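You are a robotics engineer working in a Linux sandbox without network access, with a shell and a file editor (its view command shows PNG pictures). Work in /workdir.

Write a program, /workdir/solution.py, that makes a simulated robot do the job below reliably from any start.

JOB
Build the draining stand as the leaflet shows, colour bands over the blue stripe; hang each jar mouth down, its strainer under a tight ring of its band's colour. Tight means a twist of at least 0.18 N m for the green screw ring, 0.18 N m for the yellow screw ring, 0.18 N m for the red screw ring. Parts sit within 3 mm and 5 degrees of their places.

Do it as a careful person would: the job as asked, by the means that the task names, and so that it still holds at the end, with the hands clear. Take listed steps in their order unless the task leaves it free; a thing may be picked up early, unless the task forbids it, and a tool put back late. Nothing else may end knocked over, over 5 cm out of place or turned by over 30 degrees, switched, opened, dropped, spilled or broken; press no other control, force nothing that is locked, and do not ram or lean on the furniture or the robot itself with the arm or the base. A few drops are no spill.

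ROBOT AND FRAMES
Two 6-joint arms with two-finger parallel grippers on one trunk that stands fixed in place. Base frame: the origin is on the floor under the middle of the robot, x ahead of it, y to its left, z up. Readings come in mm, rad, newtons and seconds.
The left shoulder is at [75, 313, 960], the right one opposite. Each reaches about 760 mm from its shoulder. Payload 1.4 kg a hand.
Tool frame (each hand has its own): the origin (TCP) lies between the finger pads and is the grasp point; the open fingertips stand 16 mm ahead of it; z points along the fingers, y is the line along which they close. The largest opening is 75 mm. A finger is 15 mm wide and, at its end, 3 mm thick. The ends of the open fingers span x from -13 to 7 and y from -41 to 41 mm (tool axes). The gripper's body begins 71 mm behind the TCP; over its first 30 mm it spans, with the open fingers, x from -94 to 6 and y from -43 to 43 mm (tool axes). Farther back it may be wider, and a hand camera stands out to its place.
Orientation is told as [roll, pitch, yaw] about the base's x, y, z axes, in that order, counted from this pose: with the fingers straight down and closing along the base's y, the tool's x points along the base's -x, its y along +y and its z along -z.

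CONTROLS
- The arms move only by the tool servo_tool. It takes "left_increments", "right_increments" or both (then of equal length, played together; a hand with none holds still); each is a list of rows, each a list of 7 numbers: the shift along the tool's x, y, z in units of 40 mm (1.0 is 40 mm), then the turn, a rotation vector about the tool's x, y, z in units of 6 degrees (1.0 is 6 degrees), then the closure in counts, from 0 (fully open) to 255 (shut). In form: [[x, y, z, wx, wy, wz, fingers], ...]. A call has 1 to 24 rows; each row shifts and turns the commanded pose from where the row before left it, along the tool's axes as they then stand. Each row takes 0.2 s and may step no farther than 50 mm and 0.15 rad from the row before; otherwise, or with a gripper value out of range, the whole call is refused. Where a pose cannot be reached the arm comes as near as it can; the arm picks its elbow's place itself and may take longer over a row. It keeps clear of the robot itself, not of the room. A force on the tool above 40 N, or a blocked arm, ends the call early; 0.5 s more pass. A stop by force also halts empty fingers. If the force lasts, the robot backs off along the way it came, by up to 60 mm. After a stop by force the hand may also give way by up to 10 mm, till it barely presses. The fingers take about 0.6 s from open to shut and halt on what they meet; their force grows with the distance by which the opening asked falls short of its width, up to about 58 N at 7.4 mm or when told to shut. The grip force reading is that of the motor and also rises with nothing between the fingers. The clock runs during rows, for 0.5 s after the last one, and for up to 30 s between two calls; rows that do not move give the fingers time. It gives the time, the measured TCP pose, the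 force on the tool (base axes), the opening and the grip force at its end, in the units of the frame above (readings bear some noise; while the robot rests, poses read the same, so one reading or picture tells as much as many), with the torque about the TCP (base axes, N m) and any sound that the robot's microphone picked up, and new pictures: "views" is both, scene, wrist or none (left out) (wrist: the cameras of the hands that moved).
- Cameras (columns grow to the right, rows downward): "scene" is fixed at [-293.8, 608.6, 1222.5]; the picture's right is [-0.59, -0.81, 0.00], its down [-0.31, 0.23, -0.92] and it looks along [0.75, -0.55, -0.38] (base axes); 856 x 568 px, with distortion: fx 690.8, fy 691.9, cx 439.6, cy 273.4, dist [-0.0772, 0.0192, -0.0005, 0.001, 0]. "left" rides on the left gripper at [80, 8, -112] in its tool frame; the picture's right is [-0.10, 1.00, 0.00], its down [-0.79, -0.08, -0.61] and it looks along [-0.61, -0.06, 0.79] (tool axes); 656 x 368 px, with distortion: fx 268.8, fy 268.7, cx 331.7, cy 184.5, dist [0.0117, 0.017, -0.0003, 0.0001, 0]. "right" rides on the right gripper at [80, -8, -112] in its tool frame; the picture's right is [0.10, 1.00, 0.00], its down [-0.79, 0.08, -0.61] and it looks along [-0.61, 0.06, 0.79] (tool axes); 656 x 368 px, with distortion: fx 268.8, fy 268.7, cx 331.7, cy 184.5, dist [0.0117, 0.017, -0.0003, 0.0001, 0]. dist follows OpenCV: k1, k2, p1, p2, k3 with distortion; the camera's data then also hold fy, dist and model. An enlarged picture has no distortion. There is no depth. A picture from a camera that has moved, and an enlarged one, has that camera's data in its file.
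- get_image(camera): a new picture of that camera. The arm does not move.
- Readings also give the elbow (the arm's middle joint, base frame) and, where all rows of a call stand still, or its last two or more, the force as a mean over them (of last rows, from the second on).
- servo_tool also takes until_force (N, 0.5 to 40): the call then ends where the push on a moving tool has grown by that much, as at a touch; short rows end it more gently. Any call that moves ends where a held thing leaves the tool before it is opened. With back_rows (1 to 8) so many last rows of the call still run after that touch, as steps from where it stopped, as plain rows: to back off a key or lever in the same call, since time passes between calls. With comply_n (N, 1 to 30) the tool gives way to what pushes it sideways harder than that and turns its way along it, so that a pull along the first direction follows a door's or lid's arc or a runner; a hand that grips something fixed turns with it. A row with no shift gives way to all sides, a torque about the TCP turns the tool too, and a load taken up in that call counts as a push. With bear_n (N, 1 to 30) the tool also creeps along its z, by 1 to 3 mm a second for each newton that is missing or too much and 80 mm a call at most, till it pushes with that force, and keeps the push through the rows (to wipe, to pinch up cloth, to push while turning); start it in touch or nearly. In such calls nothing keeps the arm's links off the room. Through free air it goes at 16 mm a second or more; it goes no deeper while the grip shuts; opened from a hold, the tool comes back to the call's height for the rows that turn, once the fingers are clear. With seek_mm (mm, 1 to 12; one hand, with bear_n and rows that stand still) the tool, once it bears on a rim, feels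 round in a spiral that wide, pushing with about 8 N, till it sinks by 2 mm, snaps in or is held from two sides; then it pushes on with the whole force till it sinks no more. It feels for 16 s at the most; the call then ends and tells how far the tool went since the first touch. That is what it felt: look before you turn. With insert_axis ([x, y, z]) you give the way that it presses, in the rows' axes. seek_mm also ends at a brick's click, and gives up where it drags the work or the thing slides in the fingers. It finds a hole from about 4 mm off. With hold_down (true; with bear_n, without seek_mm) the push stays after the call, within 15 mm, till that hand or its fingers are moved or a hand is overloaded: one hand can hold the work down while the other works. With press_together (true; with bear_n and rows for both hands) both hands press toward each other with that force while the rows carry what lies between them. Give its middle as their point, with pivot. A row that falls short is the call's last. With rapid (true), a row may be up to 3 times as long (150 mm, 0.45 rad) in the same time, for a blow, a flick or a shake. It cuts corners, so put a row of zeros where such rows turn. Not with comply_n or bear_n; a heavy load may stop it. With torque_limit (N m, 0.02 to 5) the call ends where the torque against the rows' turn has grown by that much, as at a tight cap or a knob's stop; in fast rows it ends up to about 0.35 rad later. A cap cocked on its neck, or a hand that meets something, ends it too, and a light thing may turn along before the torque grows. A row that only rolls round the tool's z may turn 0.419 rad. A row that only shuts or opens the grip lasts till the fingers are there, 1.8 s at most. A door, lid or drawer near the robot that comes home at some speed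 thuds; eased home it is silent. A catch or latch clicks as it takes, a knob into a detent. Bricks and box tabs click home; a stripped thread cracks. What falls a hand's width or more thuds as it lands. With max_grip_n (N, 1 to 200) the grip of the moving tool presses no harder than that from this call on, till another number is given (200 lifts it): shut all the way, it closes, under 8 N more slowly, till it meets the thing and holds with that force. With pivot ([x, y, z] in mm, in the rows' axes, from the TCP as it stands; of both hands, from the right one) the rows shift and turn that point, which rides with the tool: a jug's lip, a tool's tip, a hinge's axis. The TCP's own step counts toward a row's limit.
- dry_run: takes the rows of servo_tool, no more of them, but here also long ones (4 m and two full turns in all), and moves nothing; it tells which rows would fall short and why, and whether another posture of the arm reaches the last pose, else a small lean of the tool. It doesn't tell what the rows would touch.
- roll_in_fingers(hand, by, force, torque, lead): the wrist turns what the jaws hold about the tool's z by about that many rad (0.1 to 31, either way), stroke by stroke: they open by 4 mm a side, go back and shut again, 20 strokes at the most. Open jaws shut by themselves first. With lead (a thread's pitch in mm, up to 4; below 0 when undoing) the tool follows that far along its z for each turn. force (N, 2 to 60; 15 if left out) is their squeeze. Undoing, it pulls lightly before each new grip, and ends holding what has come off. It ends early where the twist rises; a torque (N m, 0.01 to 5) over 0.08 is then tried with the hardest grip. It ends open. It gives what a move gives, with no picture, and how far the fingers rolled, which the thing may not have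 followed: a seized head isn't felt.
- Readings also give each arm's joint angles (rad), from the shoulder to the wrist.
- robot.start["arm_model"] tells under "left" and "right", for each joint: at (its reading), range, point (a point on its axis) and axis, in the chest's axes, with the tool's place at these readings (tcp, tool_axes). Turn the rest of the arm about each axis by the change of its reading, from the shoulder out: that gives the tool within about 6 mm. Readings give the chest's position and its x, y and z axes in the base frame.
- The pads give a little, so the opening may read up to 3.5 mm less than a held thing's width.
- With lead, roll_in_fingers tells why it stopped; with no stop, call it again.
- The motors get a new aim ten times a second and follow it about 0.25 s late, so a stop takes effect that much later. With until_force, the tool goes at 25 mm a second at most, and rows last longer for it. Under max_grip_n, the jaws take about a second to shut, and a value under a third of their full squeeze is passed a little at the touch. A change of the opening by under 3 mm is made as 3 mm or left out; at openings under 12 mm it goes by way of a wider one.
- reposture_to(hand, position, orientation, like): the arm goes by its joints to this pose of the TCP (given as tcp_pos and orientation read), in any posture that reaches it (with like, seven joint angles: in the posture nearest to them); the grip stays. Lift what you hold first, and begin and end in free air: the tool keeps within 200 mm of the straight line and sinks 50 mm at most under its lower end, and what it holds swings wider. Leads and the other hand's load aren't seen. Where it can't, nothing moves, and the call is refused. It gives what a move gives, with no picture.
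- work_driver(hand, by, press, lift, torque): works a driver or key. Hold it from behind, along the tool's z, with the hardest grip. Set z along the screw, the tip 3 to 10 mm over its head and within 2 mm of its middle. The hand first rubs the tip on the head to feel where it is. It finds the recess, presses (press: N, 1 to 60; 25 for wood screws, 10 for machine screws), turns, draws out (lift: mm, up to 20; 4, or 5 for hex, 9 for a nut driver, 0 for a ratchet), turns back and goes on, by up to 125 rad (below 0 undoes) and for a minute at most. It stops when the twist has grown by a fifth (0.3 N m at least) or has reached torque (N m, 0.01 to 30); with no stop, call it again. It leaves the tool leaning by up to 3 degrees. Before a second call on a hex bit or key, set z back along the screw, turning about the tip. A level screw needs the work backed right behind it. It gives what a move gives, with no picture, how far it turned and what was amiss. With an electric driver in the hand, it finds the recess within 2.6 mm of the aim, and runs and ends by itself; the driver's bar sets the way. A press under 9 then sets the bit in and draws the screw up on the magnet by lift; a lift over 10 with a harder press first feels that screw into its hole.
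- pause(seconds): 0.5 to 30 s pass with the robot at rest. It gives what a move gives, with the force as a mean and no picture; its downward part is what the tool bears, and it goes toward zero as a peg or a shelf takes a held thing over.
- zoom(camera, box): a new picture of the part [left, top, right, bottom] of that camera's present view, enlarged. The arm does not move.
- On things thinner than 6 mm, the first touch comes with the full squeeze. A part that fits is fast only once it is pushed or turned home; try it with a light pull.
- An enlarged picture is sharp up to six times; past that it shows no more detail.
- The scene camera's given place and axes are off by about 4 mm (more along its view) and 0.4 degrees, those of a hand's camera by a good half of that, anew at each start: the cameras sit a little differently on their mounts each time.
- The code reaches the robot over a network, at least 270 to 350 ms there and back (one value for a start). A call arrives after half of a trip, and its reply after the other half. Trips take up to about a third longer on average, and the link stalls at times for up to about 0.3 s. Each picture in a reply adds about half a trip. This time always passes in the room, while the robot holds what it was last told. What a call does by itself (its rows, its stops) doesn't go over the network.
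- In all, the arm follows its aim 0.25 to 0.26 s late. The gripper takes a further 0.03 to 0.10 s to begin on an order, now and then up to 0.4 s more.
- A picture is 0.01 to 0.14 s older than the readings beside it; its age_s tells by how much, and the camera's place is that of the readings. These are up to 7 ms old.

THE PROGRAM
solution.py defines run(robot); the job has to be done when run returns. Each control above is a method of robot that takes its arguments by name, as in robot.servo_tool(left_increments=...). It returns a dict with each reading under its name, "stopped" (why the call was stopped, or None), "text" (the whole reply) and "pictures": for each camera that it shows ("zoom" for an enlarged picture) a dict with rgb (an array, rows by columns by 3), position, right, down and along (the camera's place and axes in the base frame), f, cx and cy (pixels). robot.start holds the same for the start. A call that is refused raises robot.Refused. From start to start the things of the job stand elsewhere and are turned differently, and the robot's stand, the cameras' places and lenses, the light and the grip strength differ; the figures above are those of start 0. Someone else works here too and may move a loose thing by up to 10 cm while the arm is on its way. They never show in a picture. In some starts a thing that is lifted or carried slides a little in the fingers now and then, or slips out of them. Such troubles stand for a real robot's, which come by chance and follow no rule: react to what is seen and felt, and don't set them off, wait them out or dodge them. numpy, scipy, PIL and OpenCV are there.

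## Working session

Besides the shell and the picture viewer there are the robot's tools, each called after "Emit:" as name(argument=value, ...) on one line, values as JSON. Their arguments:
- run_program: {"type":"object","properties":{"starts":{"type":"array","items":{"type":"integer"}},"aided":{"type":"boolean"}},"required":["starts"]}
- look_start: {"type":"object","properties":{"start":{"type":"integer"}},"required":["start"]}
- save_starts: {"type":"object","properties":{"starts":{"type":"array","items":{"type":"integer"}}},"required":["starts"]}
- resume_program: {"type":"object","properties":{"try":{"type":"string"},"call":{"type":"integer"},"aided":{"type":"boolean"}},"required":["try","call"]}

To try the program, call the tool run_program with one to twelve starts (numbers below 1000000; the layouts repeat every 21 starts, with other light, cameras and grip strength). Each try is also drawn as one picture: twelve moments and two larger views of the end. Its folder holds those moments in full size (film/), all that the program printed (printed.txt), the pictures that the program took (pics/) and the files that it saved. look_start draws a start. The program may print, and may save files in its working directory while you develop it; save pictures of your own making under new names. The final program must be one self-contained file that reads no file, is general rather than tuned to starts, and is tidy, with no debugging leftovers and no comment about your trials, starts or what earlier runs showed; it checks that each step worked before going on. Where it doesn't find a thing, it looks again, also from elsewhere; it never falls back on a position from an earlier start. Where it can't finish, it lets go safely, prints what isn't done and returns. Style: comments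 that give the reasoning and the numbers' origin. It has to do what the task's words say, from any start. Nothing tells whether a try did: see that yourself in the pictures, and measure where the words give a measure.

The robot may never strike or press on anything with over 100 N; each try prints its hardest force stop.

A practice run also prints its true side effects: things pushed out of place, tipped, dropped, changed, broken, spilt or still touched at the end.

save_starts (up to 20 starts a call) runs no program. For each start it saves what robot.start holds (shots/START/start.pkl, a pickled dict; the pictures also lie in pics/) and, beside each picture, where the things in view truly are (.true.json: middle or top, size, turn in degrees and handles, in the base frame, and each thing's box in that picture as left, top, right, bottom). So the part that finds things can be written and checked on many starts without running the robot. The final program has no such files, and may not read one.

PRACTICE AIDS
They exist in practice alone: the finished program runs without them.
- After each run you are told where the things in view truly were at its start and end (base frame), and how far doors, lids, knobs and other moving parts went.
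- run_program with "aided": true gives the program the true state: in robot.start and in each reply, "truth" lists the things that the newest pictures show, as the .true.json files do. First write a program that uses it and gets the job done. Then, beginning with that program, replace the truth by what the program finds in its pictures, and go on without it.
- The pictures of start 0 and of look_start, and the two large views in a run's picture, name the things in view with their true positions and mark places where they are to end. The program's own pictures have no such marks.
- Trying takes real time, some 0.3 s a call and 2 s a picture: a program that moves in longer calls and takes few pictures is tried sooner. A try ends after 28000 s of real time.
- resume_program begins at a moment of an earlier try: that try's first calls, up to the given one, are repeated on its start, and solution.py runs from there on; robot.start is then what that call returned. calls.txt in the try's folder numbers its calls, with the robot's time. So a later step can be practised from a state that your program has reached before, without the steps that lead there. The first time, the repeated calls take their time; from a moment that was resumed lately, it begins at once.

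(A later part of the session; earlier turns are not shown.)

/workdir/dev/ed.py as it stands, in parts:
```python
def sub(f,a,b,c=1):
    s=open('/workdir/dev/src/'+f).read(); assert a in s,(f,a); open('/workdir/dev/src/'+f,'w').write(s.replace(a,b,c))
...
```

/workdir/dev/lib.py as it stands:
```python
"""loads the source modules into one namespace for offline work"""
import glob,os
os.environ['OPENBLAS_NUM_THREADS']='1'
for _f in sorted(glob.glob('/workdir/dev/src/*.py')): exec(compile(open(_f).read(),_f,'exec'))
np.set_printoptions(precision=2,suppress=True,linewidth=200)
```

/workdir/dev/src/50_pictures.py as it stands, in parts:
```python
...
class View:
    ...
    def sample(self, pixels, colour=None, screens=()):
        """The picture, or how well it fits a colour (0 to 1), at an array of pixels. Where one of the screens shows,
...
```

```bash
cd /workdir/dev; cat devrun.py; cat t_hint.py; cat h1.txt h2.txt | head -80
```

```text
"""development harness: counts calls, traces fits, compares with the truth, saves checkpoints"""
import lib
from lib import *
import pickle,time,sys,traceback
KINDS={'drip dish':'dish','holed bar':'bar','stand leg':'leg','sprouting jar':'jar','mesh strainer':'strainer','draining stand parts board':'board','draining stand leaflet':'leaflet','napkin':'cloth'}
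SS=np.array([1,1,1,1/DEG,1/DEG,1/DEG])
class Spy:
    def __init__(s,robot,n=0): s.r=robot; s.n=n; s.start=robot.start; s.Refused=robot.Refused; s.truth=robot.start.get('truth',[]); s.t=0; s.log=open('trace.txt','w',buffering=1)
    def __getattr__(s,k):
        f=getattr(s.r,k)
        def g(**kw):
            r=f(**kw); s.n+=1
            if r.get('truth'): s.truth=r['truth']
            s.t=r.get('time',s.t)
            o={a:b for a,b in kw.items() if 'increments' not in a}
            for h in HANDS:
                if h+'_increments' in kw or kw.get('hand')==h:
                    R=np.array(kw.get(h+'_increments',[[0]*7]))
                    s.log.write('%d %.0fs %s %s rows %d sum %s grip %d -> p %s w %.1f f %s t %s %s\n'%(s.n,s.t,k,h[0],len(R),(R[:,:6].sum(0)*[40,40,40,6,6,6]).round(1),R[-1,6],r[h+'_tcp_pos'],r[h+'_grip_width'],r.get(h+'_mean force',r[h+'_ft_force']),r[h+'_torque'],o or ''))
            if r.get('stopped') or 'sound' in r or 'short' in r.get('text',''): 
                m=[l for l in r['text'].split('\n') if not l.startswith(('left','right','chest','time','truth'))]; s.log.write('   !! %s\n'%m); open('say.txt','a').write('   !! %d %s\n'%(s.n,m))
            return r
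        return g
def overlay(v,things,others):
    im=v.image.copy()
    for s in sightings([v],things,others):
        for q,sd in zip(s.locate()[1],s.side): cv2.circle(im,tuple((q*16).astype(int)),16,(255,0,255) if sd else (0,255,255),-1,cv2.LINE_AA,4)
    return im
def say(w,*a):
    t='[%d %.0fs] '%(w.robot.n,w.robot.t)+' '.join(map(str,a)); w.robot.log.write('# '+t+'\n')
    with open('say.txt','a') as f: f.write(t+'\n')
def fixes(seen):
    o=''
    for f in seen:
        for s in f.seen:
            m=difference(f.thing.seen_from(f.view),f.view.camera@f.pose); u=unit(f.thing.seen_from(f.view)[:3,3]-f.view.camera[:3,3])
            o+='%s:%s %d %.0f%% (%.1f %.1f c%.0f) '%(f.view.stance.arm.hand[0],f.thing.kind[:4],len(s.edges),100*(s.misses()<s.reach/2.5).mean(),norm(cross(m[:3],u)),m[:3]@u,m@f.sureness@m)
    return o
def trace(w,what,*a):
    if what=='recognise':
        thing,trial,merit,views=a; say(w,'recognise',thing.kind,'held' if thing.holder else thing.pose[:3,3].round(),'merit %.2f'%merit,(difference(thing.pose,trial.pose)*SS).round(1))
        for v in views: cv2.imwrite('r%04d%s%s.jpg'%(w.robot.n,thing.kind[:3],v.stance.arm.hand[0]),overlay(v,[trial],w.besides(thing))[...,::-1])
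        keep(w,'r%04d%s'%(w.robot.n,thing.kind[:3]),views,[thing])
    elif what=='measure':
        things,seen,views=a
        say(w,'measure',fixes(seen),'wob',*[(v.stance.wobble*SS).round(1) for v in views])
        for v in views: cv2.imwrite('m%04d%s.jpg'%(w.robot.n,v.stance.arm.hand[0]),overlay(v,things,w.things)[...,::-1])
        keep(w,'m%04d'%w.robot.n,views,things)
    elif what=='seek':
        kind,hint,at,fits,views=a
        say(w,'seek',kind,'%.2f'%hint,at.round(),[(round(float(m),2),p.round()) for m,p in fits])
        for i,v in enumerate(views[-2:]): cv2.imwrite('s%04d%s%d.jpg'%(w.robot.n,kind[:3],i),v.image[...,::-1])
        keep(w,'s%04d%s'%(w.robot.n,kind[:3]),views[-4:],w.things)
    else: say(w,what,*a)
KEEP=True
def keep(w,name,views,things):
    if KEEP:
        maps=[v.maps for v in views]
        for v in views: v.maps={}
        pickle.dump((views,things,w.estimate,w.table),open(name+'.pkl','wb'))
        for v,m in zip(views,maps): v.maps=m
_note=lib.Body.note
def note(w,reply):
    _note(w,reply)
_play=lib.Body.play
def play(w,aims,**o):
    r=_play(w,aims,**o)
    with open('lag.txt','a') as f:
        for a in aims: f.write(' '.join(map(str,[w.robot.n,HANDS.index(a.hand),*a.aim,*a.angles,*a.force,*a.torque]))+'\n')
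    return r
lib.Body.play=play
lib.Handler.trace=trace
def save(w,name):
    d={k:v for k,v in w.__dict__.items() if k not in('robot','reply')}; d['n']=w.robot.n
    pickle.dump(d,open('state_%s.pkl'%name,'wb')); say(w,'saved',name)
def restore(cls,robot,path):
    d=pickle.load(open(path,'rb')); w=cls.__new__(cls); w.robot=Spy(robot,d.pop('n')); w.__dict__.update(d); w.reply=robot.start
    return w
def truth(w,*kinds):
    return [(t['name'][:14],t['centre'],t.get('yaw'),t.get('tilt')) for t in w.robot.truth if any(k in t['name'] for k in kinds)]

def wrap(cls,name,state=False):
    f=getattr(cls,name)
    def g(w,*a,**k):
        say(w,'>>',name,*[getattr(x,'hand',None) or getattr(x,'kind',None) or (x if isinstance(x,(str,Exception)) else '') for x in a])
        if state: save(w,'%04d_%s'%(w.robot.n,name))
        try: return f(w,*a,**k)
        except Exception as e:
            if not getattr(e,'told',0):
                e.told=1; say(w,'XX',name,repr(e)); w.robot.log.write(traceback.format_exc())
            raise
    g.__name__=name; setattr(cls,name,g)
for n in ('clear_site','hang_jar','inspect','finish','cap_jar','look_closer','start_thread'): wrap(lib.Job,n,n in('hang_jar','clear_site','inspect'))
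for n in ('recover','find_again','hunt'): wrap(lib.Searcher,n)
for n in ('put','pick','draw_in','stow','hand_over','withdraw'): wrap(lib.Handler,n)
_fe=lib.Job.take_stock
def take_stock(w):
    v=_fe(w); say(w,'stock',[(t.kind[:4],t.colour[:3] if t.colour else '',t.pose[:3,3].round().astype(int).tolist()) for t in w.things if t.kind in GRIPS or t.kind=='dish'],w.holes); return v
lib.Job.take_stock=take_stock
def main(robot):
    w=Job(Spy(robot)); t0=time.process_time()
    try: undone=w.work()
    except Exception:
        say(w,'CRASH',traceback.format_exc()); print(traceback.format_exc()[-600:]); return
    say(w,'END',undone,'cpu %.0f'%(time.process_time()-t0)); print('END',undone,w.robot.n,'calls')
def wake(robot,path,n):
    views,things,est,table=pickle.load(open(path,'rb'))
    w=Job.__new__(Job); w.robot=Spy(robot,n); w.reply=robot.start; w.arms=est.arms; w.estimate=est; w.table=table
    w.random=np.random.default_rng(0); w.tight=set(); w.holes={}; w.screwer=None
    return w,things
from off import *
import lib
for s in map(int,sys.argv[1:]):
    arms,views,tr=load(s); t0=time.time(); est,table=first_estimate(arms,views); pickle.dump((est,table,tr),open(f"est/{s}.pkl","wb"))
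    A=[];B=[]
    for th in est.things:
        if th.kind in('dish','bar','board','ring'):
            t=min((t for t in tr if t['kind']==th.kind),key=lambda t:norm(th.pose[:3,3]-t['centre'])); A.append(th.pose[:2,3]); B.append(t['centre'][:2])
    A,B=np.array(A)@[1,1j],np.array(B)@[1,1j]; r=((B-B.mean())*np.conj(A-A.mean())).sum(); r/=abs(r); d=B.mean()-r*A.mean(); G=pose([d.real,d.imag,0])@turn(2,np.angle(r))
    def vs(th):
        v=versus(Thing(th.kind,G@th.pose),tr); return '' if v[0]<3 and v[1]<4 else '[%.0f %.0f%s]'%v
    o=''
    for kind,colour,count in PARTS:
        k=[t for t in est.all(kind) if colour in(None,t.colour)]
        o+=''.join(' %s%.0f%s'%(kind[:4],100*t.merit,vs(t)) for t in k if vs(t) and kind not in('cloth','leaflet'))
        if len(k)<count:
            o+=' | %d %s missing:'%(count-len(k),kind)
            if kind in GRIPS: o+=','.join('%.0f%s'%(100*m,vs(t)) for m,t in find(kind,colour or LOOKS[kind],views,table,est.things,WHOLE_TABLE,3))
    print(s,'%.0fs'%(time.time()-t0),o,flush=True)
0 41s  jar66[4 0] | 1 jar missing:46[4 0T90],25[43 0T90],23[46 67T90] stra81[3 0] stra71[4 0]
2 37s  | 1 jar missing:51,18[43 90],16[57 0] stra63[346 17T26]
4 35s 
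6 37s  leg50[3 3] leg50[4 2] stra75[4 0] | 1 strainer missing:47[137 27],40[10 4T32]
8 32s  boar86[4 0] jar64[4 0] jar62[3 0] stra88[3 0] stra86[4 0]
10 33s  stra76[3 0]
12 35s  | 1 jar missing:39 stra52[358 4]
14 35s  boar90[5 0] ring76[3 0] leg56[3 4] jar61[6 0] jar54[6 0T11] | 1 jar missing:42[9 3T90],26[50 80T90],25[65 0T90] stra85[5 0] stra81[5 0] stra72[4 0]
16 36s  jar62[5 0] | 2 strainer missing:51[2 5T42],40[874 29T29],37[878 42T42]
18 33s 
20 36s  | 1 jar missing:51[4 0T90],25[37 82T90],25[61 7T90]
1 37s 
3 41s  jar58[5 0] | 1 jar missing:41[5 1T65],22[50 25T65],20[55 25T65] stra82[5 0] | 1 strainer missing:38[872 0],37[876 0],36[881 0]
5 33s  jar67[3 0] jar53[3 0T90] stra77[5 0] stra73[4 0]
7 37s  | 1 strainer missing:38[774 0],36[7 29T29],35[781 0]
9 38s  | 1 jar missing:40,22[44 75T90] stra75[93 10]
11 36s  boar89[3 0] jar60[4 0] | 1 strainer missing:40[173 151T29],39[8 29T29],38[940 0]
13 39s  boar99[4 0] jar64[3 0] | 1 jar missing:46[3 3T90],18[57 90T90],18[36 74T90] | 1 strainer missing:64[349 12],41[11 144T36],22[475 36T36]
15 33s 
17 33s 
19 33s 
```

```bash
cd /workdir/dev; cat src/50_pictures.py; diff src_bak2/70_finding.py src/70_finding.py
```

```text
# ----------------------------------------------------------------------------------------------------------------
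# Pictures.
# ----------------------------------------------------------------------------------------------------------------


def ramp(value, zero, one):
    return np.clip((value - zero) / (one - zero), 0, 1)


def tints(rgb):
    """Brightness, warmth (red over blue) and greenness, as logarithms, so that shade changes only the first."""
    r, g, b = np.moveaxis(np.log(rgb.astype(np.float32) + 4), -1, 0)
    return np.stack([np.maximum(np.maximum(r, g), b), r - b, g - (r + b) / 2], -1)


def white_of(pictures):
    """A camera's tints for white, from the brightest nearly colourless pixels: dish, leaflet and walls."""
    t = np.vstack([tints(cv2.resize(p["rgb"], None, fx=0.25, fy=0.25, interpolation=cv2.INTER_AREA)).reshape(-1, 3)
                   for p in pictures])
    t = t[(np.abs(t[:, 1] - 0.07) < 0.27) & (np.abs(t[:, 2]) < 0.12)]
    return np.median(t[t[:, 0] > np.percentile(t[:, 0], 85)], 0)


# How well a pixel fits each colour, from its brightness v, warmth w and greenness g against white. The limits lie
# half way between the materials: (w, g) is about (0.45, 0.05) for the table, (0.8, 0.16) for the wooden parts,
# (-0.23, 0.04) for the boards, (-0.1, 0.11) for the jars and (-0.05, -0.01) for the strainers' steel.
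COLOURS = {
    "lit": lambda v, w, g: np.maximum(ramp(v, -1.6, -1.25), ramp(np.hypot(w, 2 * g), 0.5, 0.8) * ramp(v, -2.2, -1.8)),
    "table": lambda v, w, g: ramp(w, 0.18, 0.28) * ramp(w, 0.72, 0.62) * ramp(np.abs(g - 0.05), 0.07, 0.045),
    "blue": lambda v, w, g: ramp(w, -0.08, -0.16) * ramp(g, 0.085, 0.06),
    "white": lambda v, w, g: ramp(np.abs(w - 0.03), 0.19, 0.1) * ramp(np.abs(g), 0.065, 0.035) * ramp(v, -1.1, -0.7),
    "steel": lambda v, w, g: ramp(np.abs(w + 0.02), 0.15, 0.09) * ramp(g, 0.028, 0.008) * ramp(g, -0.08, -0.05),
    "jade": lambda v, w, g: ramp(g - 0.2 * np.maximum(w, 0), 0.05, 0.08) * ramp(w, 0.35, 0.25) * ramp(g, 0.3, 0.22),
    "wood": lambda v, w, g: ramp(w, 0.5, 0.68) * ramp(g, 0.085, 0.125) * ramp(g - 0.27 * w, 0.03, -0.02),
    "green": lambda v, w, g: ramp(g - 0.25 * np.maximum(w, 0), 0.22, 0.4) * ramp(w, 0.6, 0.4),
    "yellow": lambda v, w, g: ramp(w, 0.6, 0.9) * ramp(g - 0.25 * w, 0.0, 0.07),
    "red": lambda v, w, g: ramp(g, -0.1, -0.3),
}


class View:
    """One picture, with both arms as they stood when it was taken."""

    def __init__(self, picture, hand, stances):
        self.stances, self.stance = stances, stances[hand]
        self.other = stances[HANDS[1 - HANDS.index(hand)]]
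        self.image = cv2.GaussianBlur(picture["rgb"], (0, 0), 0.7)
        self.size = np.array(self.image.shape[1::-1])
        self.focal = np.array([picture["f"], picture.get("fy", picture["f"])])
        self.centre = np.array([picture["cx"], picture["cy"]])
        self.lens = picture.get("dist", np.zeros(5))
        self.maps = {}

    @property
    def camera(self):
        return self.stance.camera

    def project(self, points):
        p = local(self.camera, points)
        x, y = np.moveaxis(p[..., :2] / np.maximum(p[..., 2:], 1), -1, 0)
        k1, k2, p1, p2 = self.lens[:4]
        r2 = np.minimum(x * x + y * y, 4)
        k = 1 + k1 * r2 + k2 * r2 * r2
        return np.stack([x * k + 2 * p1 * x * y + p2 * (r2 + 2 * x * x),
                         y * k + 2 * p2 * x * y + p1 * (r2 + 2 * y * y)], -1) * self.focal + self.centre

    def within(self, pixels, border=3):
        return ((pixels > border) & (pixels < self.size - 1 - border)).all(-1)

    def colour(self, name):
        """How well each pixel fits a colour, or any of several, as in "green jade"."""
        if name not in self.maps:
            t = tints(cv2.GaussianBlur(self.image, (0, 0), 0.7)) - self.stance.arm.white.astype(np.float32)
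            v, w, g = np.moveaxis(t, -1, 0)
            shade = 1 - 0.35 * np.clip(v, -1.5, 0)  # the cameras' tone curve makes colours stronger in the shade
            fit = np.max([COLOURS[one](v, w / shade, g / shade) for one in name.split()], 0)
            self.maps[name] = (fit * (self.past_hands() if name == "lit" else self.colour("lit"))).astype(np.uint8)
        return self.maps[name]

    def past_hands(self):
        """A mask that is 255 where neither hand nor arm covers the picture."""
        mask = np.full(self.image.shape[:2], 255, np.uint8)
        for body in self.stance.own_hand.bodies:
            self.blank(mask, carry(self.stance.tool, body.corners))
        centres, radii = self.other.balls
        depths = local(self.camera, centres)[:, 2]
        for pixel, depth, radius in zip(self.project(centres), depths, radii):
            if depth > 60 and np.abs(pixel).max() < 1e4:
                cv2.circle(mask, pixel.astype(int).tolist(), int(self.focal[0] * (radius + 2) / depth), 0, -1)
        return mask

    def blank(self, mask, corners):
        if local(self.camera, corners)[:, 2].min() > -60:
            pixels = np.clip(self.project(corners), -1e4, 1e4)
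            cv2.fillConvexPoly(mask, cv2.convexHull(pixels.astype(np.int32)), 0)

    def sample(self, pixels, colour=None, screens=()):
        """The picture, or how well it fits a colour (0 to 1), at an array of pixels. Where one of the screens shows,
        no colour fits."""
        source = self.image if colour is None else self.colour(colour)
        for screen in screens:
            source = source.copy()
            self.blank(source, carry(screen.pose, screen.shape.corners))
        values = cv2.remap(source, pixels.astype(np.float32), None, cv2.INTER_LINEAR, borderMode=cv2.BORDER_REPLICATE)
        return values / np.float32(1 if colour is None else 255)

    def hands_hide(self, points):
        eye = self.camera[:3, 3]
        tool = self.stance.tool
        return self.stance.own_hand.hides(local(tool, eye), local(tool, points), 0.1) | behind(self.other.balls, eye, points)


def behind(balls, eye, points):
    centres, radii = balls
    length = norm(points - eye)[:, None]
    along = (points - eye) / length @ (centres - eye).T
    aside = norm(centres - eye) ** 2 - along ** 2
    return ((aside < (radii + 3) ** 2) & (along > 0) & (along < length + 5)).any(1)


class Thing:
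    """A thing on the table or in a hand. Its pose is told in the base frame, or in the tool's frame of its holder."""

    def __init__(self, kind, T, colour=None, holder=None):
        self.kind, self.pose, self.colour, self.holder = kind, T, colour, holder
        self.base = None  # the dish or jar that it has been fitted to, and that takes it along

    @property
    def shape(self):
        return SHAPES[self.kind]

    def copy(self):
        return Thing(self.kind, self.pose, self.colour, self.holder)

    def seen_from(self, view):
        return self.pose if self.holder is None else view.stances[self.holder.hand].tool @ self.pose

    def place(self):
        return self.pose if self.holder is None else self.holder.tool() @ self.pose

    def distance(self, points):
        return self.shape.distance(local(self.place(), points))


def hidden_by(things, view, points):
    """Which points lie behind one of the things or behind a hand."""
    eye = view.camera[:3, 3]
    hidden = view.hands_hide(points)
    length = norm(points - eye)
    rays = (points - eye) / length[:, None]
    for thing in things:
        T = thing.seen_from(view)
        along = np.clip(rays @ (T[:3, 3] - eye), 0, length)
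        near = ~hidden & (norm(eye + along[:, None] * rays - T[:3, 3]) < thing.shape.radius)
        if near.any():
            hidden[near] = thing.shape.hides(local(T, eye), local(T, points[near]), 1.5)
    return hidden


class Sighting:
    """The edges of one thing that one view should show, and where it does show them."""

    def __init__(self, view, thing, others):
        self.view, self.thing = view, thing
        T = thing.seen_from(view)
        eye = local(T, view.camera[:3, 3])
        edges = thing.shape.outline(eye)
        edges = edges[view.within(view.project(carry(T, edges[:, :3])))]
        # A point is on the outline where the sight line just beside it misses the thing; that tells its inner side.
        self.side = np.zeros(len(edges))
        if len(edges):
            points = edges[:, :3]
            beside = unit(cross(points - eye, edges[:, 3:])) * 1.2
            hits = [np.any([body.hides(eye, 2 * (points + k * beside) - eye, 0) for body in thing.shape.coloured], 0)
                    for k in (1, -1)]
            keep = ~hidden_by([other for other in others if other is not thing], view, carry(T, points))
            for body in thing.shape.opaque:
                keep &= ~body.hides(eye, points, 0.8)
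            edges, self.side = edges[keep], (1.0 * hits[0] - hits[1])[keep]
        self.edges = edges
        self.weight = np.zeros(len(edges))

    def locate(self):
        """The points in the base frame and in the picture, and the picture's direction across each edge."""
        T = self.thing.seen_from(self.view)
        points, along = carry(T, self.edges[:, :3]), self.edges[:, 3:] @ T[:3, :3].T
        beside = unit(cross(points - self.view.camera[:3, 3], along))
        pixels, ahead, across = self.view.project(np.stack([points, points + 0.1 * along, points + 0.1 * beside]))
        tangent = unit(ahead - pixels)
        normal = np.c_[-tangent[:, 1], tangent[:, 0]]
        scale = 10 * ((across - pixels) * normal).sum(1)
        return points, pixels, normal * np.sign(scale)[:, None], beside * np.abs(scale)[:, None]

    def axes(self):
        """Turns a change of the thing's pose, which for a held thing is told in the tool's axes, into the base's."""
        holder = self.thing.holder
        return np.kron(np.eye(2), self.view.stances[holder.hand].tool[:3, :3] if holder else np.eye(3))

    def search(self, reach, by_colour):
        """Looks up to reach mm across each edge: for where the thing's colour ends, or else for any sharp step."""
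        _, pixels, normal, slope = self.locate()
        self.reach = reach = max(3.0 if by_colour else 2.0, reach * np.median(norm(slope)))
        step = max(0.5, reach / 12)
        offsets = np.arange(-reach - 2 * step, reach + 2.1 * step, step)
        track = pixels[:, None] + normal[:, None] * offsets[:, None]
        if by_colour:
            fit = self.view.sample(track, self.thing.colour) - 0.5 * self.view.sample(track, "lit")
            gain = np.cumsum(fit * -self.side[:, None], 1)
            gain -= 0.02 * np.abs(offsets) / step
            best = np.clip(gain.argmax(1), 1, len(offsets) - 2)
            rows = np.arange(len(best))
            clear = np.minimum(gain[rows, best] - gain[rows, np.maximum(best - 3, 0)],
                               gain[rows, best] - gain[rows, np.minimum(best + 3, len(offsets) - 1)])
            found, self.weight = offsets[best] + step / 2, ramp(clear, 0.15, 0.6) * np.abs(self.side)
        else:
            tangent = np.c_[-normal[:, 1], normal[:, 0]][:, None]
            profile = sum(self.view.sample(track + k * tangent) for k in (-1.5, 0, 1.5)) / 3
            slope = norm(profile[:, 2:] - profile[:, :-2]) / (2 * step)
            left, middle, right = slope[:, :-2], slope[:, 1:-1], slope[:, 2:]
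            merit = ((middle >= left) & (middle >= right)) * np.sqrt(middle) * np.exp(-(offsets[2:-2] / reach) ** 2)
            at = np.arange(len(merit)), merit.argmax(1)
            bend = np.minimum(left[at] - 2 * middle[at] + right[at], -1e-6)
            found = offsets[2:-2][at[1]] + step * np.clip(0.5 * (left[at] - right[at]) / bend, -0.5, 0.5)
            self.weight = ramp(middle[at], 2.5, 8) * (merit[at] > 0)
        self.targets = pixels + normal * found[:, None]

    def equations(self, share, doubt):
        """Normal equations for a change of the thing's pose against the camera. Points that are off by more than
        this share of the reach count less and less; doubt is the error that all the points may have in common."""
        tolerance = share * self.reach
        points, pixels, normal, slope = self.locate()
        miss = ((self.targets - pixels) * normal).sum(1)
        rows = np.c_[slope, cross(points - self.thing.seen_from(self.view)[:3, 3], slope)]
        weight = self.weight / (1 + (miss / tolerance) ** 2) ** 2 / (2 * tolerance) ** 2
        H = rows.T @ (rows * weight[:, None])
        # Distance shows only in the apparent size, and the model's size is true to some 0.3 mm.
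        sight = np.r_[points.mean(0) - self.view.camera[:3, 3], 0, 0, 0] * 0.3 / self.thing.shape.radius
        damp = np.linalg.inv(np.eye(6) + H @ (np.diag(doubt ** 2) + np.outer(sight, sight)))
        return damp @ H, damp @ (rows.T @ (weight * miss))

    def steps(self, uncertainty, reach=30):
        """How sharply the picture changes at each of some places across each edge, and by how many of these places
        the edge shifts with a change of the thing's pose."""
        points, pixels, normal, slope = self.locate()
        rows = np.c_[slope, cross(points - self.thing.seen_from(self.view)[:3, 3], slope)] @ self.axes()
        step = max(0.8, np.median(norm(rows * uncertainty)) / 9)
        profile = self.view.sample(pixels[:, None] + normal[:, None] * step * np.arange(-reach - 1, reach + 2)[:, None])
        return np.sqrt(ramp(norm(profile[:, 2:] - profile[:, :-2]), 4, 90)).astype(np.float32), rows / step

    def misses(self):
        _, pixels, normal, _ = self.locate()
        return np.where(self.weight > 0.3, np.abs(((self.targets - pixels) * normal).sum(1)), 99)

    def contrast(self):
        """For each point of the outline, how much more of the thing's colour lies just inside than just outside."""
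        _, pixels, normal, slope = self.locate()
        inward = normal * (self.side * np.clip(2 * norm(slope), 2, 8))[:, None]
        track = np.stack([pixels + inward, pixels - inward], 1)
        colour, lit = self.view.sample(track, self.thing.colour), self.view.sample(track, "lit")
        return (colour[:, 0] - colour[:, 1])[(self.side != 0) & (lit[:, 0] > 0.5)]

25c25,26
<     """The share of the views that see the colour at each point; near views count most."""
---
>     """The share of the views that see the colour at each point. Near views count most, and none counts where it shows
>     one of the screens."""
30c31,32
<         yes, seen = yes + weight * view.sample(pixels, colour, screens), seen + weight * view.sample(pixels, "lit")
---
>         yes = yes + weight * view.sample(pixels, colour, screens)
>         seen = seen + weight * view.sample(pixels, "lit", screens)
45a48,53
> def lookalikes(colour, things):
>     """Those of the things on the table that could be mistaken for one of this colour."""
>     colours = set(colour.replace("steel", "steel white").split())
>     return [thing for thing in things if thing.colour and not thing.holder and colours & set(thing.colour.split())]
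> 
> 
56,57c64
<     pale = ("white", "steel")  # pale things pass for one another, so those that are known are left out
<     screens = [other for other in things if colour in pale and other.colour == "white" and other.holder is None]
---
>     screens = lookalikes(colour, things)
186c193
<     found = []
---
>     found, taken = [], lookalikes(colour, things)
188,189c195
<         if all(other.distance(thing.pose[:3, 3]) > 8 and norm(other.pose[:3, 3] - thing.pose[:3, 3]) > 25
<                for _, other in found):
---
>         if all(other.distance(thing.pose[:3, 3]) > 0 and norm(other.pose[:3, 3] - thing.pose[:3, 3]) > 28 for other in taken):
190a197
>             taken.append(thing)
```

```bash
cd /workdir/dev; cat src/92_searching.py src/95_job.py
```

```text
# ----------------------------------------------------------------------------------------------------------------
# Getting over mishaps, and looking for what has been moved, dropped or not yet seen.
# ----------------------------------------------------------------------------------------------------------------

NEARBY = 170.0  # a thing may be moved by 100 mm, and one that falls bounces about as far
DISTRICTS = np.c_[tuple(grid((380, 640), (-520, -260, 0, 260, 520), (TABLE,)))]  # with NEARBY, they cover all in reach
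HINT = 0.18  # the agreement from which a doubtful find is worth a closer look


class Searcher(Handler):
    def views_of(self, marks, distances, enlarged=False):
        """Two views of the marks from different sides; by free hands, as far as there are any."""
        arms = sorted(self.arms.values(), key=lambda arm: (bool(arm.held), norm(marks.mean(0) - FOOT[arm.hand])))
        views, sight = [], None
        for arm in arms + arms[:1] * 2 + arms[1:]:
            other = self.other(arm)
            busy = [other.balls(other.angles, other.width, True)]
            angles = vantage(arm, marks, self.things, busy, self.random, distances, sight)
            if angles is not None and len(views) < 2:
                if not arm.held:
                    self.fingers(arm, WIDEST)
                self.travel(arm, angles, False)
                views += self.look([arm], marks if enlarged else None)
                sight = unit(marks.mean(0) - (arm.tool() @ arm.lens)[:3, 3])
        return views

    def seek(self, kind, colour, views, area, known):
        """Takes a closer look at whatever in the views, besides the known things, might be the one that is wanted.
        Returns it, or None."""
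        for hint, guess in find(kind, colour, views, self.table, known, area, 3):
            if hint > HINT:
                corners = carry(guess.pose, guess.shape.corners)
                close = self.views_of(np.vstack([corners + 1.5 * d for d in MARGINS]), (170, 330), True)
                spot = guess.pose[:2, 3] + np.array([[-25], [25]])
                fits = find(kind, colour, close, self.table, known, spot) if close else []
                self.trace("seek", kind, hint, guess.pose[:3, 3], [(m, t.pose[:3, 3]) for m, t in fits], views + close)
                if fits and fits[0][0] > FOUND:
                    return self.orient(fits[0][1], views + close)
        return None

    def orient(self, thing, views):
        if thing.kind == "dish":
            face_stripe(thing, views)
        elif thing.kind == "bar":
            self.holes = read_bands(thing, views)
        return thing

    def hunt(self, kind, colour, places, known):
        """Looks for a thing round each of the places in turn. Returns it, or None."""
        for place in places:
            views = self.views_of(circle(0.6 * NEARBY, TABLE, 8)[:, :3] + place * [1, 1, 0], (280, 460))
            thing = views and self.seek(kind, colour, views, place[:2] + np.array([[-NEARBY], [NEARBY]]), known)
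            if thing:
                return thing
        return None

    def find_again(self, thing):
        """Looks for a thing, first round its last place, which the arms keep clear of meanwhile. If it stays lost it
        is forgotten, with all that was fitted to it."""
        whole, last = [thing] + [part for part in self.things if part.base is thing], thing.pose[:3, 3]
        places = [last, *DISTRICTS[np.argsort(norm(DISTRICTS - last))[:4]]]
        found = self.hunt(thing.kind, thing.colour, places, self.besides(*whole))
        if found:
            thing.base = None
            self.relocate(thing, found.pose, None, uncertainty_of(found, self.besides(*whole)))
        elif thing.kind != "dish":  # it can't have gone far, and is only hard to see with the stand on it
            for part in whole:
                self.estimate.remove(part)

    def retreat(self, arm):
        """Draws a hand out of a tight place: upward or back along its fingers, whichever is freer."""
        def room(way):
            angles = arm.angles_for(pose(tool[:3, 3] + np.outer((0, 0.25, 0.6, 1), way), tool[:3, :3]))
            return np.where(leeway(angles) > -3 * DEG, gaps(arm, np.nan_to_num(angles), arm.width, self.things, True).min(-1), -99)

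        tool = arm.tool()
        way = max((RISE * UP, -RISE * tool[:3, 2]), key=lambda way: room(way).sum())
        if room(way)[0] < ROOM and room(way).min() > -99:
            self.nudge(arm, way, 8)

    def make_safe(self):
        """Stops pushing, sorts out which hand still holds what and draws both back. Returns what has slipped out."""
        self.note(self.robot.pause(seconds=1))
        arms, dropped = self.arms.values(), []
        for thing in {arm.held for arm in arms} - {None}:
            holders = [arm for arm in arms if arm.held is thing and arm.holding()]
            if not holders:
                self.relocate(thing, pose([*thing.place()[:2, 3], TABLE], thing.place()[:3, :3]), None, LOOSE)
                dropped.append(thing)
            elif thing.holder not in holders:
                self.relocate(thing, inverse(holders[0].tool()) @ thing.place(), holders[0], IN_HAND)
        for arm in arms:
            self.relax(arm)
            if arm.held and arm.held.holder is not arm:
                arm.held = None
        for arm in sorted(arms, key=lambda arm: bool(arm.held)):
            if not arm.held and arm.closure == 255:
                self.fingers(arm, arm.width + 14)
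            self.retreat(arm)
        return dropped

    def recover(self, mishap):
        for thing in self.make_safe():
            self.find_again(thing)
        if isinstance(mishap, Stuck):
            self.free_hands()
        thing = mishap.thing if isinstance(mishap, Lost) else None
        if thing in self.things and not thing.holder and not self.still_there(thing):
            if thing.base and not self.still_there(thing.base):  # it may have gone along with what it is fitted to
                self.find_again(thing.base)
                if thing not in self.things or self.still_there(thing):
                    return
            self.find_again(thing)

    def still_there(self, thing):
        try:
            self.recognise(thing, self.views_of(carry(thing.pose, thing.shape.corners), (170, 330)))
        except Lost:
            return False
        return True


# ----------------------------------------------------------------------------------------------------------------
# The job. Every step starts from what is known to be done, so after a mishap it is simply begun again.
# ----------------------------------------------------------------------------------------------------------------

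STROKE = 180 * DEG  # what the wrist can roll in one go, with room to spare
PITCH = 4.0  # of the jars' thread; a ring that lies loose on the neck is home after a turn and a third
LOOSE_RING = RING_HOME + 1.3 * PITCH
ON_RING = pose(9 * UP, DOWN)  # the tool on a ring's axis, with the finger tips level with the ring's lower edge
BY_THE_RING = Grips("capped jar", pose(RING_HOME * UP) @ ON_RING[None], *np.array([[46.0], [60.0], [0]]))
TIGHT = 0.33  # N m: the 0.18 that is asked for, the 0.1 that the readings may be off by, and a margin
ATTEMPTS = 7  # for each step


def sits(thing, T, within=4.5):
    """Whether a part is at T. A close fit keeps it within 2 mm, and one that hasn't gone in is 8 mm high or more."""
    change = difference(thing.pose, nearest(twins(thing.kind, T, 2), thing.pose))
    return not thing.holder and norm(change[:3]) < within and norm(change[3:]) < 5 * DEG


def stroke_start(arm, ring_pose, things):
    """The tool's pose on a ring from which the arm can roll through a whole stroke and lift the jar, or None."""
    tools = ring_pose @ ON_RING @ turn(2, np.arange(0, 360, 10) * DEG)
    angles = arm.angles_for(np.array([tools, shifted(tools, RISE * UP)]))
    room = gaps(arm, np.nan_to_num(angles[0]), 60, things).min(-1)
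    ease = np.minimum(leeway(angles).min(0), (room - 8) * DEG)
    ease = np.min([np.roll(ease, -k) for k in range(round(STROKE / DEG / 10) + 1)], 0)
    return tools[ease.argmax()] if ease.max() > 2 * DEG else None


def rolling(arm, angles):
    """Aims that roll the tool about its axis by each of the angles and follow the thread meanwhile."""
    tools = arm.tool() @ pose(np.outer(np.r_[0, angles], UP) * PITCH / (2 * np.pi)) @ turn(2, np.r_[0, angles])
    postures = arm.angles_for(tools)
    return arm.aim + postures[1:] - postures[0]


class Job(Searcher):
    def __init__(self, robot):
        super().__init__(robot)
        self.tight = set()  # the colours of the rings that have been tightened
        self.screwer = None  # the arm that turns the rings; the other one holds the jar then, and hangs it

    def take_stock(self):
        """Calibrates the arms and finds the parts. Returns the views."""
        views = self.survey()
        self.estimate, self.table = first_estimate(self.arms, views)
        for thing in self.things[:]:
            self.orient(thing, views)
            if thing.kind in ("leg", "bar"):
                self.estimate.add(Thing("holder" if thing.kind == "leg" else "trestles", thing.pose), LEVEL)
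        return views

    def look_closer(self, views):
        """Looks from nearby for the parts that the survey has left in doubt."""
        for kind, colour, count in PARTS:
            for _ in range(count - len(self.known(kind, colour)) if kind in GRIPS else 0):
                look = colour or LOOKS[kind]
                thing = self.seek(kind, look, views, WHOLE_TABLE, self.things) or self.hunt(kind, look, DISTRICTS, self.things)
                if thing:
                    self.estimate.add(thing, uncertainty_of(thing, self.things))

    def effort(self, thing, obstacles):
        return -1 if thing.holder else min(usable(arm, GRIPS[thing.kind], thing.pose, obstacles).cost() for arm in self.arms.values())

    def clear_site(self):
        """Sets the parts aside that the finished stand would put out of reach."""
        dish = self.part("dish")
        stand = [Thing("bar", dish.pose @ pose(BAR_HEIGHT * UP))]
        stand += [Thing("capped jar", stand[0].pose @ pose((x, 0, BAR_HALF + JAR_SHOULDER), DOWN)) for x in HOLES]
        fixed = [thing for thing in self.things if thing.kind not in GRIPS]
        for thing in self.known("jar") + self.known("strainer") + self.known("ring"):
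            if thing.holder:
                self.stow(thing.holder)
            elif dish.distance(thing.pose[:3, 3]) < 200 and self.effort(thing, fixed + stand) > max(self.effort(thing, fixed), 1) + 0.5:
                takes = {arm: usable(arm, GRIPS[thing.kind], thing.pose, self.besides(thing)) for arm in self.arms.values()}
                _, arm, grips, T = self.staging(thing, takes, {arm: GRIPS[thing.kind] for arm in takes})
                if arm:
                    self.pick(arm, thing, grips)
                    self.put(thing, Goal(lambda: T))

    def known(self, kind, colour=None):
        return [thing for thing in self.estimate.all(kind) if not colour or colour in thing.colour]

    def part(self, kind, colour=None, taken=()):
        """A part of this kind: the one that is in hand, or else the easiest to take. It is hunted if none is known."""
        options = [thing for thing in self.known(kind, colour) if thing not in taken]
        if not options:
            thing = self.hunt(kind, colour or LOOKS[kind], DISTRICTS, self.things)
            if not thing:
                raise Missing(f"no {colour + ' ' if colour else ''}{kind} can be found")
            self.estimate.add(thing, uncertainty_of(thing, self.things))
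            return thing
        return min(options, key=lambda thing: self.effort(thing, self.besides(thing))) if options[1:] else options[0]

    def seated(self, kind, goal):
        return next((thing for thing in self.known(kind) if sits(thing, goal.place())), None)

    def seat(self, thing, goal):
        self.put(thing, goal)
        if not sits(thing, goal.place()):
            raise Mishap(f"the {thing.kind} doesn't sit in its place")
        return thing

    def build_stand(self):
        """Stands both legs in the dish's sockets and lays the bar on them. The bar's frame has the bands on the same
        side as the dish's frame has the stripe, so it only has to be laid parallel. Returns the bar."""
        dish = self.part("dish")
        sockets = [Goal(lambda x=x: dish.pose @ pose((x, 0, SOCKET_FLOOR + LEG_HALF)), [dish],
                        lambda x=x: carry(dish.pose, rectangle(6, 26, SOCKET_TOP, x, step=12)[:, :3]),
                        SOCKET_TOP - SOCKET_FLOOR) for x in ENDS]
        for bar in self.known("bar"):
            if sits(bar, dish.pose @ pose(BAR_HEIGHT * UP), 6):
                return bar
        for goal in sockets:
            if not self.seated("leg", goal):
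                self.seat(self.part("leg", taken=[self.seated("leg", socket) for socket in sockets]), goal)
        legs = [self.seated("leg", goal) for goal in sockets]
        if None in legs:
            raise Mishap("a leg has left its socket")

        def on_legs():
            a, b = (leg.pose[:2, 3] for leg in legs)
            return pose([*(a + b) / 2, TABLE + BAR_HEIGHT]) @ turn(2, np.arctan2(*(b - a)[::-1]))

        def tenons():
            return np.vstack([carry(leg.pose, rectangle(3.5, 12, LEG_HALF, step=8)[:, :3]) for leg in legs])

        return self.seat(self.part("bar"), Goal(on_legs, legs, tenons, LEG_HALF - LEG_SHOULDER))

    def hang_jar(self, colour):
        """Fits a jar with its strainer and ring while it stands upright, where both can be seen and lie still, and
        then hangs it by its shoulder in the hole by the ring's colour."""
        bar = self.build_stand()
        x = self.holes[colour]
        goal = Goal(lambda: bar.pose @ pose((x, 0, BAR_HALF + JAR_SHOULDER), DOWN), [bar],
                    lambda: carry(bar.pose, circle(24.5, BAR_HALF, 8, x)[:, :3]), RING_HOME + RING_HALF - JAR_SHOULDER, 110)
        capped = self.known("capped jar", colour)
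        if capped and colour in self.tight and sits(capped[0], goal.place()):
            return
        wanted = {arm: usable(arm, GRIPS["capped jar"], goal.place(), self.besides(*capped), goal.rise)
                  for arm in self.arms.values()}
        hanger = min(wanted, key=lambda arm: wanted[arm].cost() + norm(bar.pose[:3, 3] - FOOT[arm.hand]) / 100)
        self.screwer = self.other(hanger)
        jar = capped[0] if capped else self.cap_jar(colour)
        if colour not in self.tight:
            if jar.holder is not self.screwer or angle_between(jar.pose[:3, 2], -UP) > 8 * DEG:
                self.stand_for_work(jar)
                self.pick(self.screwer, jar, BY_THE_RING)
            self.hand_over(self.screwer, wanted[hanger], STROKE)
            self.tighten(jar)
            self.tight.add(colour)
            self.withdraw(self.screwer)
        self.seat(jar, goal)

    def workable(self, jar, T):
        others = [thing for thing in self.besides(jar) if thing.base is not jar]
        return T[2, 2] > 0.99 and stroke_start(self.screwer, T @ pose(LOOSE_RING * UP), others) is not None

    def stand_for_work(self, jar):
        """Stands a jar where the screwing arm has room for whole strokes, if it doesn't stand so already."""
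        if jar.holder or not self.workable(jar, jar.pose):
            spots = free_spots(self.table, self.besides(jar), self.screwer, self.other(self.screwer), 95)
            places = [T for T in pose(np.reshape(spots, (-1, 3))) @ STANDING.pose if self.workable(jar, T)]
            if not places:
                raise Mishap("there is no room to work on a jar")
            self.put(jar, Goal(lambda: places[0]))
            if not self.workable(jar, jar.pose):
                raise Mishap("the jar doesn't stand where it was put")

    def cap_jar(self, colour):
        """Puts strainer and ring on a jar and starts the thread. Returns the three as one thing, in the screwing hand."""
        begun = [thing.base for thing in self.things if thing.base and thing.base.kind == "jar"]
        ready = [jar for jar in self.known("jar") if jar.holder or self.workable(jar, jar.pose)]
        jar = (begun + ready + [None])[0] or self.part("jar")
        self.stand_for_work(jar)

        def rim():
            return carry(jar.pose, circle(NECK_RADIUS, JAR_HALF, 8)[:, :3])

        goal = Goal(lambda: jar.pose @ pose((MESH_TOP - STRAINER_HALF) * UP), [jar], rim, 2 * STRAINER_HALF - FLANGE)
        strainer = self.seated("strainer", goal) or self.seat(self.part("strainer"), goal)
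        ring = self.part("ring", colour)
        goal = Goal(lambda: jar.pose @ pose(LOOSE_RING * UP), [jar, strainer], rim, MESH_TOP + RING_HALF - LOOSE_RING)
        if not sits(ring, goal.place()):
            self.seat(ring, goal)
        self.start_thread(jar, ring)
        capped = Thing("capped jar", pose([*ring.pose[:2, 3], jar.pose[2, 3]]), colour + " jade")
        for thing in (jar, strainer, ring):
            self.estimate.remove(thing)
        self.close_on(self.screwer, capped, 46)
        self.nudge(self.screwer, RISE * UP, 8)
        self.check_hold(self.screwer, self.look([self.screwer]))
        return capped

    def start_thread(self, jar, ring):
        """Two strokes, pressing with 5 N. The jar slips round on the table for part of each, but the ring takes
        more than half a turn of thread, which is enough to lift the jar by."""
        arm = self.screwer
        aimed = stroke_start(arm, pose(ring.pose[:3, 3]), [thing for thing in self.besides(jar) if thing.base is not jar])
        if aimed is None:
            raise Mishap("there is no room to turn the ring")
        self.fingers(arm, BY_THE_RING.openings[0])
        self.travel(arm, arm.angles_for(shifted(aimed, RISE * UP)))
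        if self.recognise(ring, self.look([arm])) > 12:
            raise Lost(ring)
        for stroke in range(2):
            if stroke:
                self.fingers(arm, BY_THE_RING.openings[0])
                self.move({arm: rolling(arm, np.linspace(0, -STROKE, 14)[1:])})
                self.recognise(ring, self.look([arm]))
            self.measure([arm], [ring], carry(ring.pose, ring.shape.corners))
            tool = pose([*ring.pose[:2, 3], jar.pose[2, 3] + LOOSE_RING - 1.5 * stroke + ON_RING[2, 3]], aimed[:3, :3])
            self.glide(arm, shifted(tool, 25 * UP * (not stroke)), 2)
            self.glide(arm, tool, 0.8, (0, 0, 12))
            self.fingers(arm, 0)
            arm.held_width = BY_THE_RING.widths[0]
            if not arm.holding():
                raise Lost(ring)
            between = inverse(arm.tool()) @ ring.pose
            aims = rolling(arm, np.linspace(0, STROKE, 24)[1:])
            self.move({arm: aims + lead_for(aims, -5 * UP)})
            self.relax(arm)
            jar.pose = shifted(jar.pose, ((arm.tool() @ between)[:3, 3] - ring.pose[:3, 3]) * [1, 1, 0])
            ring.pose = pose([*(arm.tool() @ between)[:2, 3], ring.pose[2, 3] - 1.5])

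    def twist(self):
        """The twist on the ring as each of the two hands reads it."""
        axis = self.screwer.tool()[:3, 2]
        return np.array([-self.screwer.torque @ axis, self.other(self.screwer).torque @ axis])

    def tighten(self, jar):
        """Screws the ring home while the other hand holds the jar. Once it is seated, the twist grows by 0.03 N m
        for each degree, so the last steps are short: the fingers would slip off at about 0.7 N m."""
        arm, turned = self.screwer, 0
        for _ in range(5):
            start, rolled = arm.tool(), 0
            while rolled < STROKE - 5 * DEG:
                step = min((10 if self.twist().mean() < 0.12 else 5) * DEG, STROKE - rolled)
                self.move({arm: rolling(arm, [step])})
                rolled += step
                if self.twist().mean() > TIGHT:
                    self.note(self.robot.pause(seconds=0.5))
                    self.trace("tight", (turned + rolled) / DEG, self.twist())
                    if self.twist().mean() > TIGHT and self.twist().min() > 0.8 * TIGHT:
                        return
                if not all(hand.holding() for hand in self.arms.values()):
                    raise Mishap("a hand has slipped off the jar")
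            turned += rolled
            self.relax(arm)
            self.fingers(arm, BY_THE_RING.openings[0])
            self.move({arm: rolling(arm, np.linspace(0, -rolled, 14)[1:])})
            self.check_hold(jar.holder, self.look(self.arms.values()))
            self.measure(self.arms.values(), [jar], carry(jar.place(), jar.shape.corners))
            self.glide(arm, nearest(twins(jar.kind, jar.place(), 2) @ BY_THE_RING.poses[0], start), 0.8, (0, 0, 12), 1)
            self.fingers(arm, 0)
        raise Mishap("the ring turns and turns without getting tight")

    def inspect(self):
        """Looks the finished stand over, so that whatever has got out of place since it was put is done again."""
        things = [thing for thing in self.known("bar") + self.known("capped jar") if thing.base]
        if things:
            views = self.views_of(np.vstack([carry(thing.pose, thing.shape.corners) for thing in things]), (250, 400))
            for thing in things:
                self.recognise(thing, views)

    def persist(self, step, *arguments):
        """Runs a step till it works. Returns None then, or else the last mishap."""
        mishap = None
        for attempt in range(ATTEMPTS + 1):
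            try:
                if mishap:
                    self.recover(mishap)
                if attempt == ATTEMPTS or isinstance(mishap, Missing):
                    break
                step(*arguments)
                return None
            except (Mishap, self.robot.Refused) as error:
                print(f"{step.__name__}: {error}")
                mishap = error
        return mishap

    def finish(self):
        """Puts down whatever is still held and takes both hands clear."""
        self.free_hands()
        for arm in self.arms.values():
            self.fingers(arm, WIDEST)
            self.travel(arm, PARKED[arm.hand], False)

    def work(self):
        """Does the job, and returns what of it isn't done."""
        self.persist(self.look_closer, self.take_stock())
        self.persist(self.clear_site)
        undone = []
        for last in (False, True):
            mishap = self.persist(self.build_stand)
            if mishap:
                undone = [f"the stand and its jars ({mishap})"]
                break
            mishaps = {colour: self.persist(self.hang_jar, colour) for colour in self.hanging_order()}
            undone = [f"the {colour} jar ({mishap})" for colour, mishap in mishaps.items() if mishap]
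            if not last:
                self.persist(self.inspect)
        if self.persist(self.finish):
            undone.append("taking the hands clear")
        return undone

    def hanging_order(self):
        """The hole farthest from the nearer arm comes first, so that the hand needn't reach over a jar."""
        bar = self.part("bar")
        foot = min(FOOT.values(), key=lambda foot: norm(bar.pose[:3, 3] - foot))
        return sorted(self.holes, key=lambda colour: -norm(carry(bar.pose, self.holes[colour] * X[None])[0] - foot))


def run(robot):
    undone = Job(robot).work()
    print("Not done: " + "; ".join(undone) if undone else "The stand is built and all three jars hang in it.")
```

```bash
cd /workdir/dev; cat ed.py; python - <<'E'
from ed import *
sub('src/70_finding.py','''    """The share of the views that see the colour at each point. Near views count most, and none counts where it shows
    one of the screens."""''','''    """The share of the views that see the colour at each point, other than on the screens. Near views count most."""''')
sub('src/70_finding.py','''        yes = yes + weight * view.sample(pixels, colour, screens)
        seen = seen + weight * view.sample(pixels, "lit", screens)
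''','''        yes, seen = yes + weight * view.sample(pixels, colour, screens), seen + weight * view.sample(pixels, "lit")
''')
E
grep -n "def votes" -A9 src/70_finding.py
```

```text
def sub(f,a,b,c=1):
    s=open('/workdir/dev/src/'+f).read(); assert a in s,(f,a); open('/workdir/dev/src/'+f,'w').write(s.replace(a,b,c))
def between(f,a,b,new):
    s=open('/workdir/dev/src/'+f).read(); i=s.index(a); j=s.index(b,i) if b else len(s); open('/workdir/dev/src/'+f,'w').write(s[:i]+new+s[j:])
24:def votes(views, colour, points, screens=()):
25-    """The share of the views that see the colour at each point. Near views count most, and none counts where it shows
26-    one of the screens."""
27-    yes, seen = 0, 0.05
28-    for view in views:
29-        pixels = view.project(points)
30-        weight = view.within(pixels) * np.minimum(1, 400 / norm(points - view.camera[:3, 3])) ** 2
31-        yes = yes + weight * view.sample(pixels, colour, screens)
32-        seen = seen + weight * view.sample(pixels, "lit", screens)
33-    return (yes / seen).astype(np.float32)Traceback (most recent call last):
  File "<stdin>", line 2, in <module>
  File "/workdir/dev/ed.py", line 2, in sub
    s=open('/workdir/dev/src/'+f).read(); assert a in s,(f,a); open('/workdir/dev/src/'+f,'w').write(s.replace(a,b,c))
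      ~~~~^^^^^^^^^^^^^^^^^^^^^^^
FileNotFoundError: [Errno 2] No such file or directory: '/workdir/dev/src/src/70_finding.py'
```

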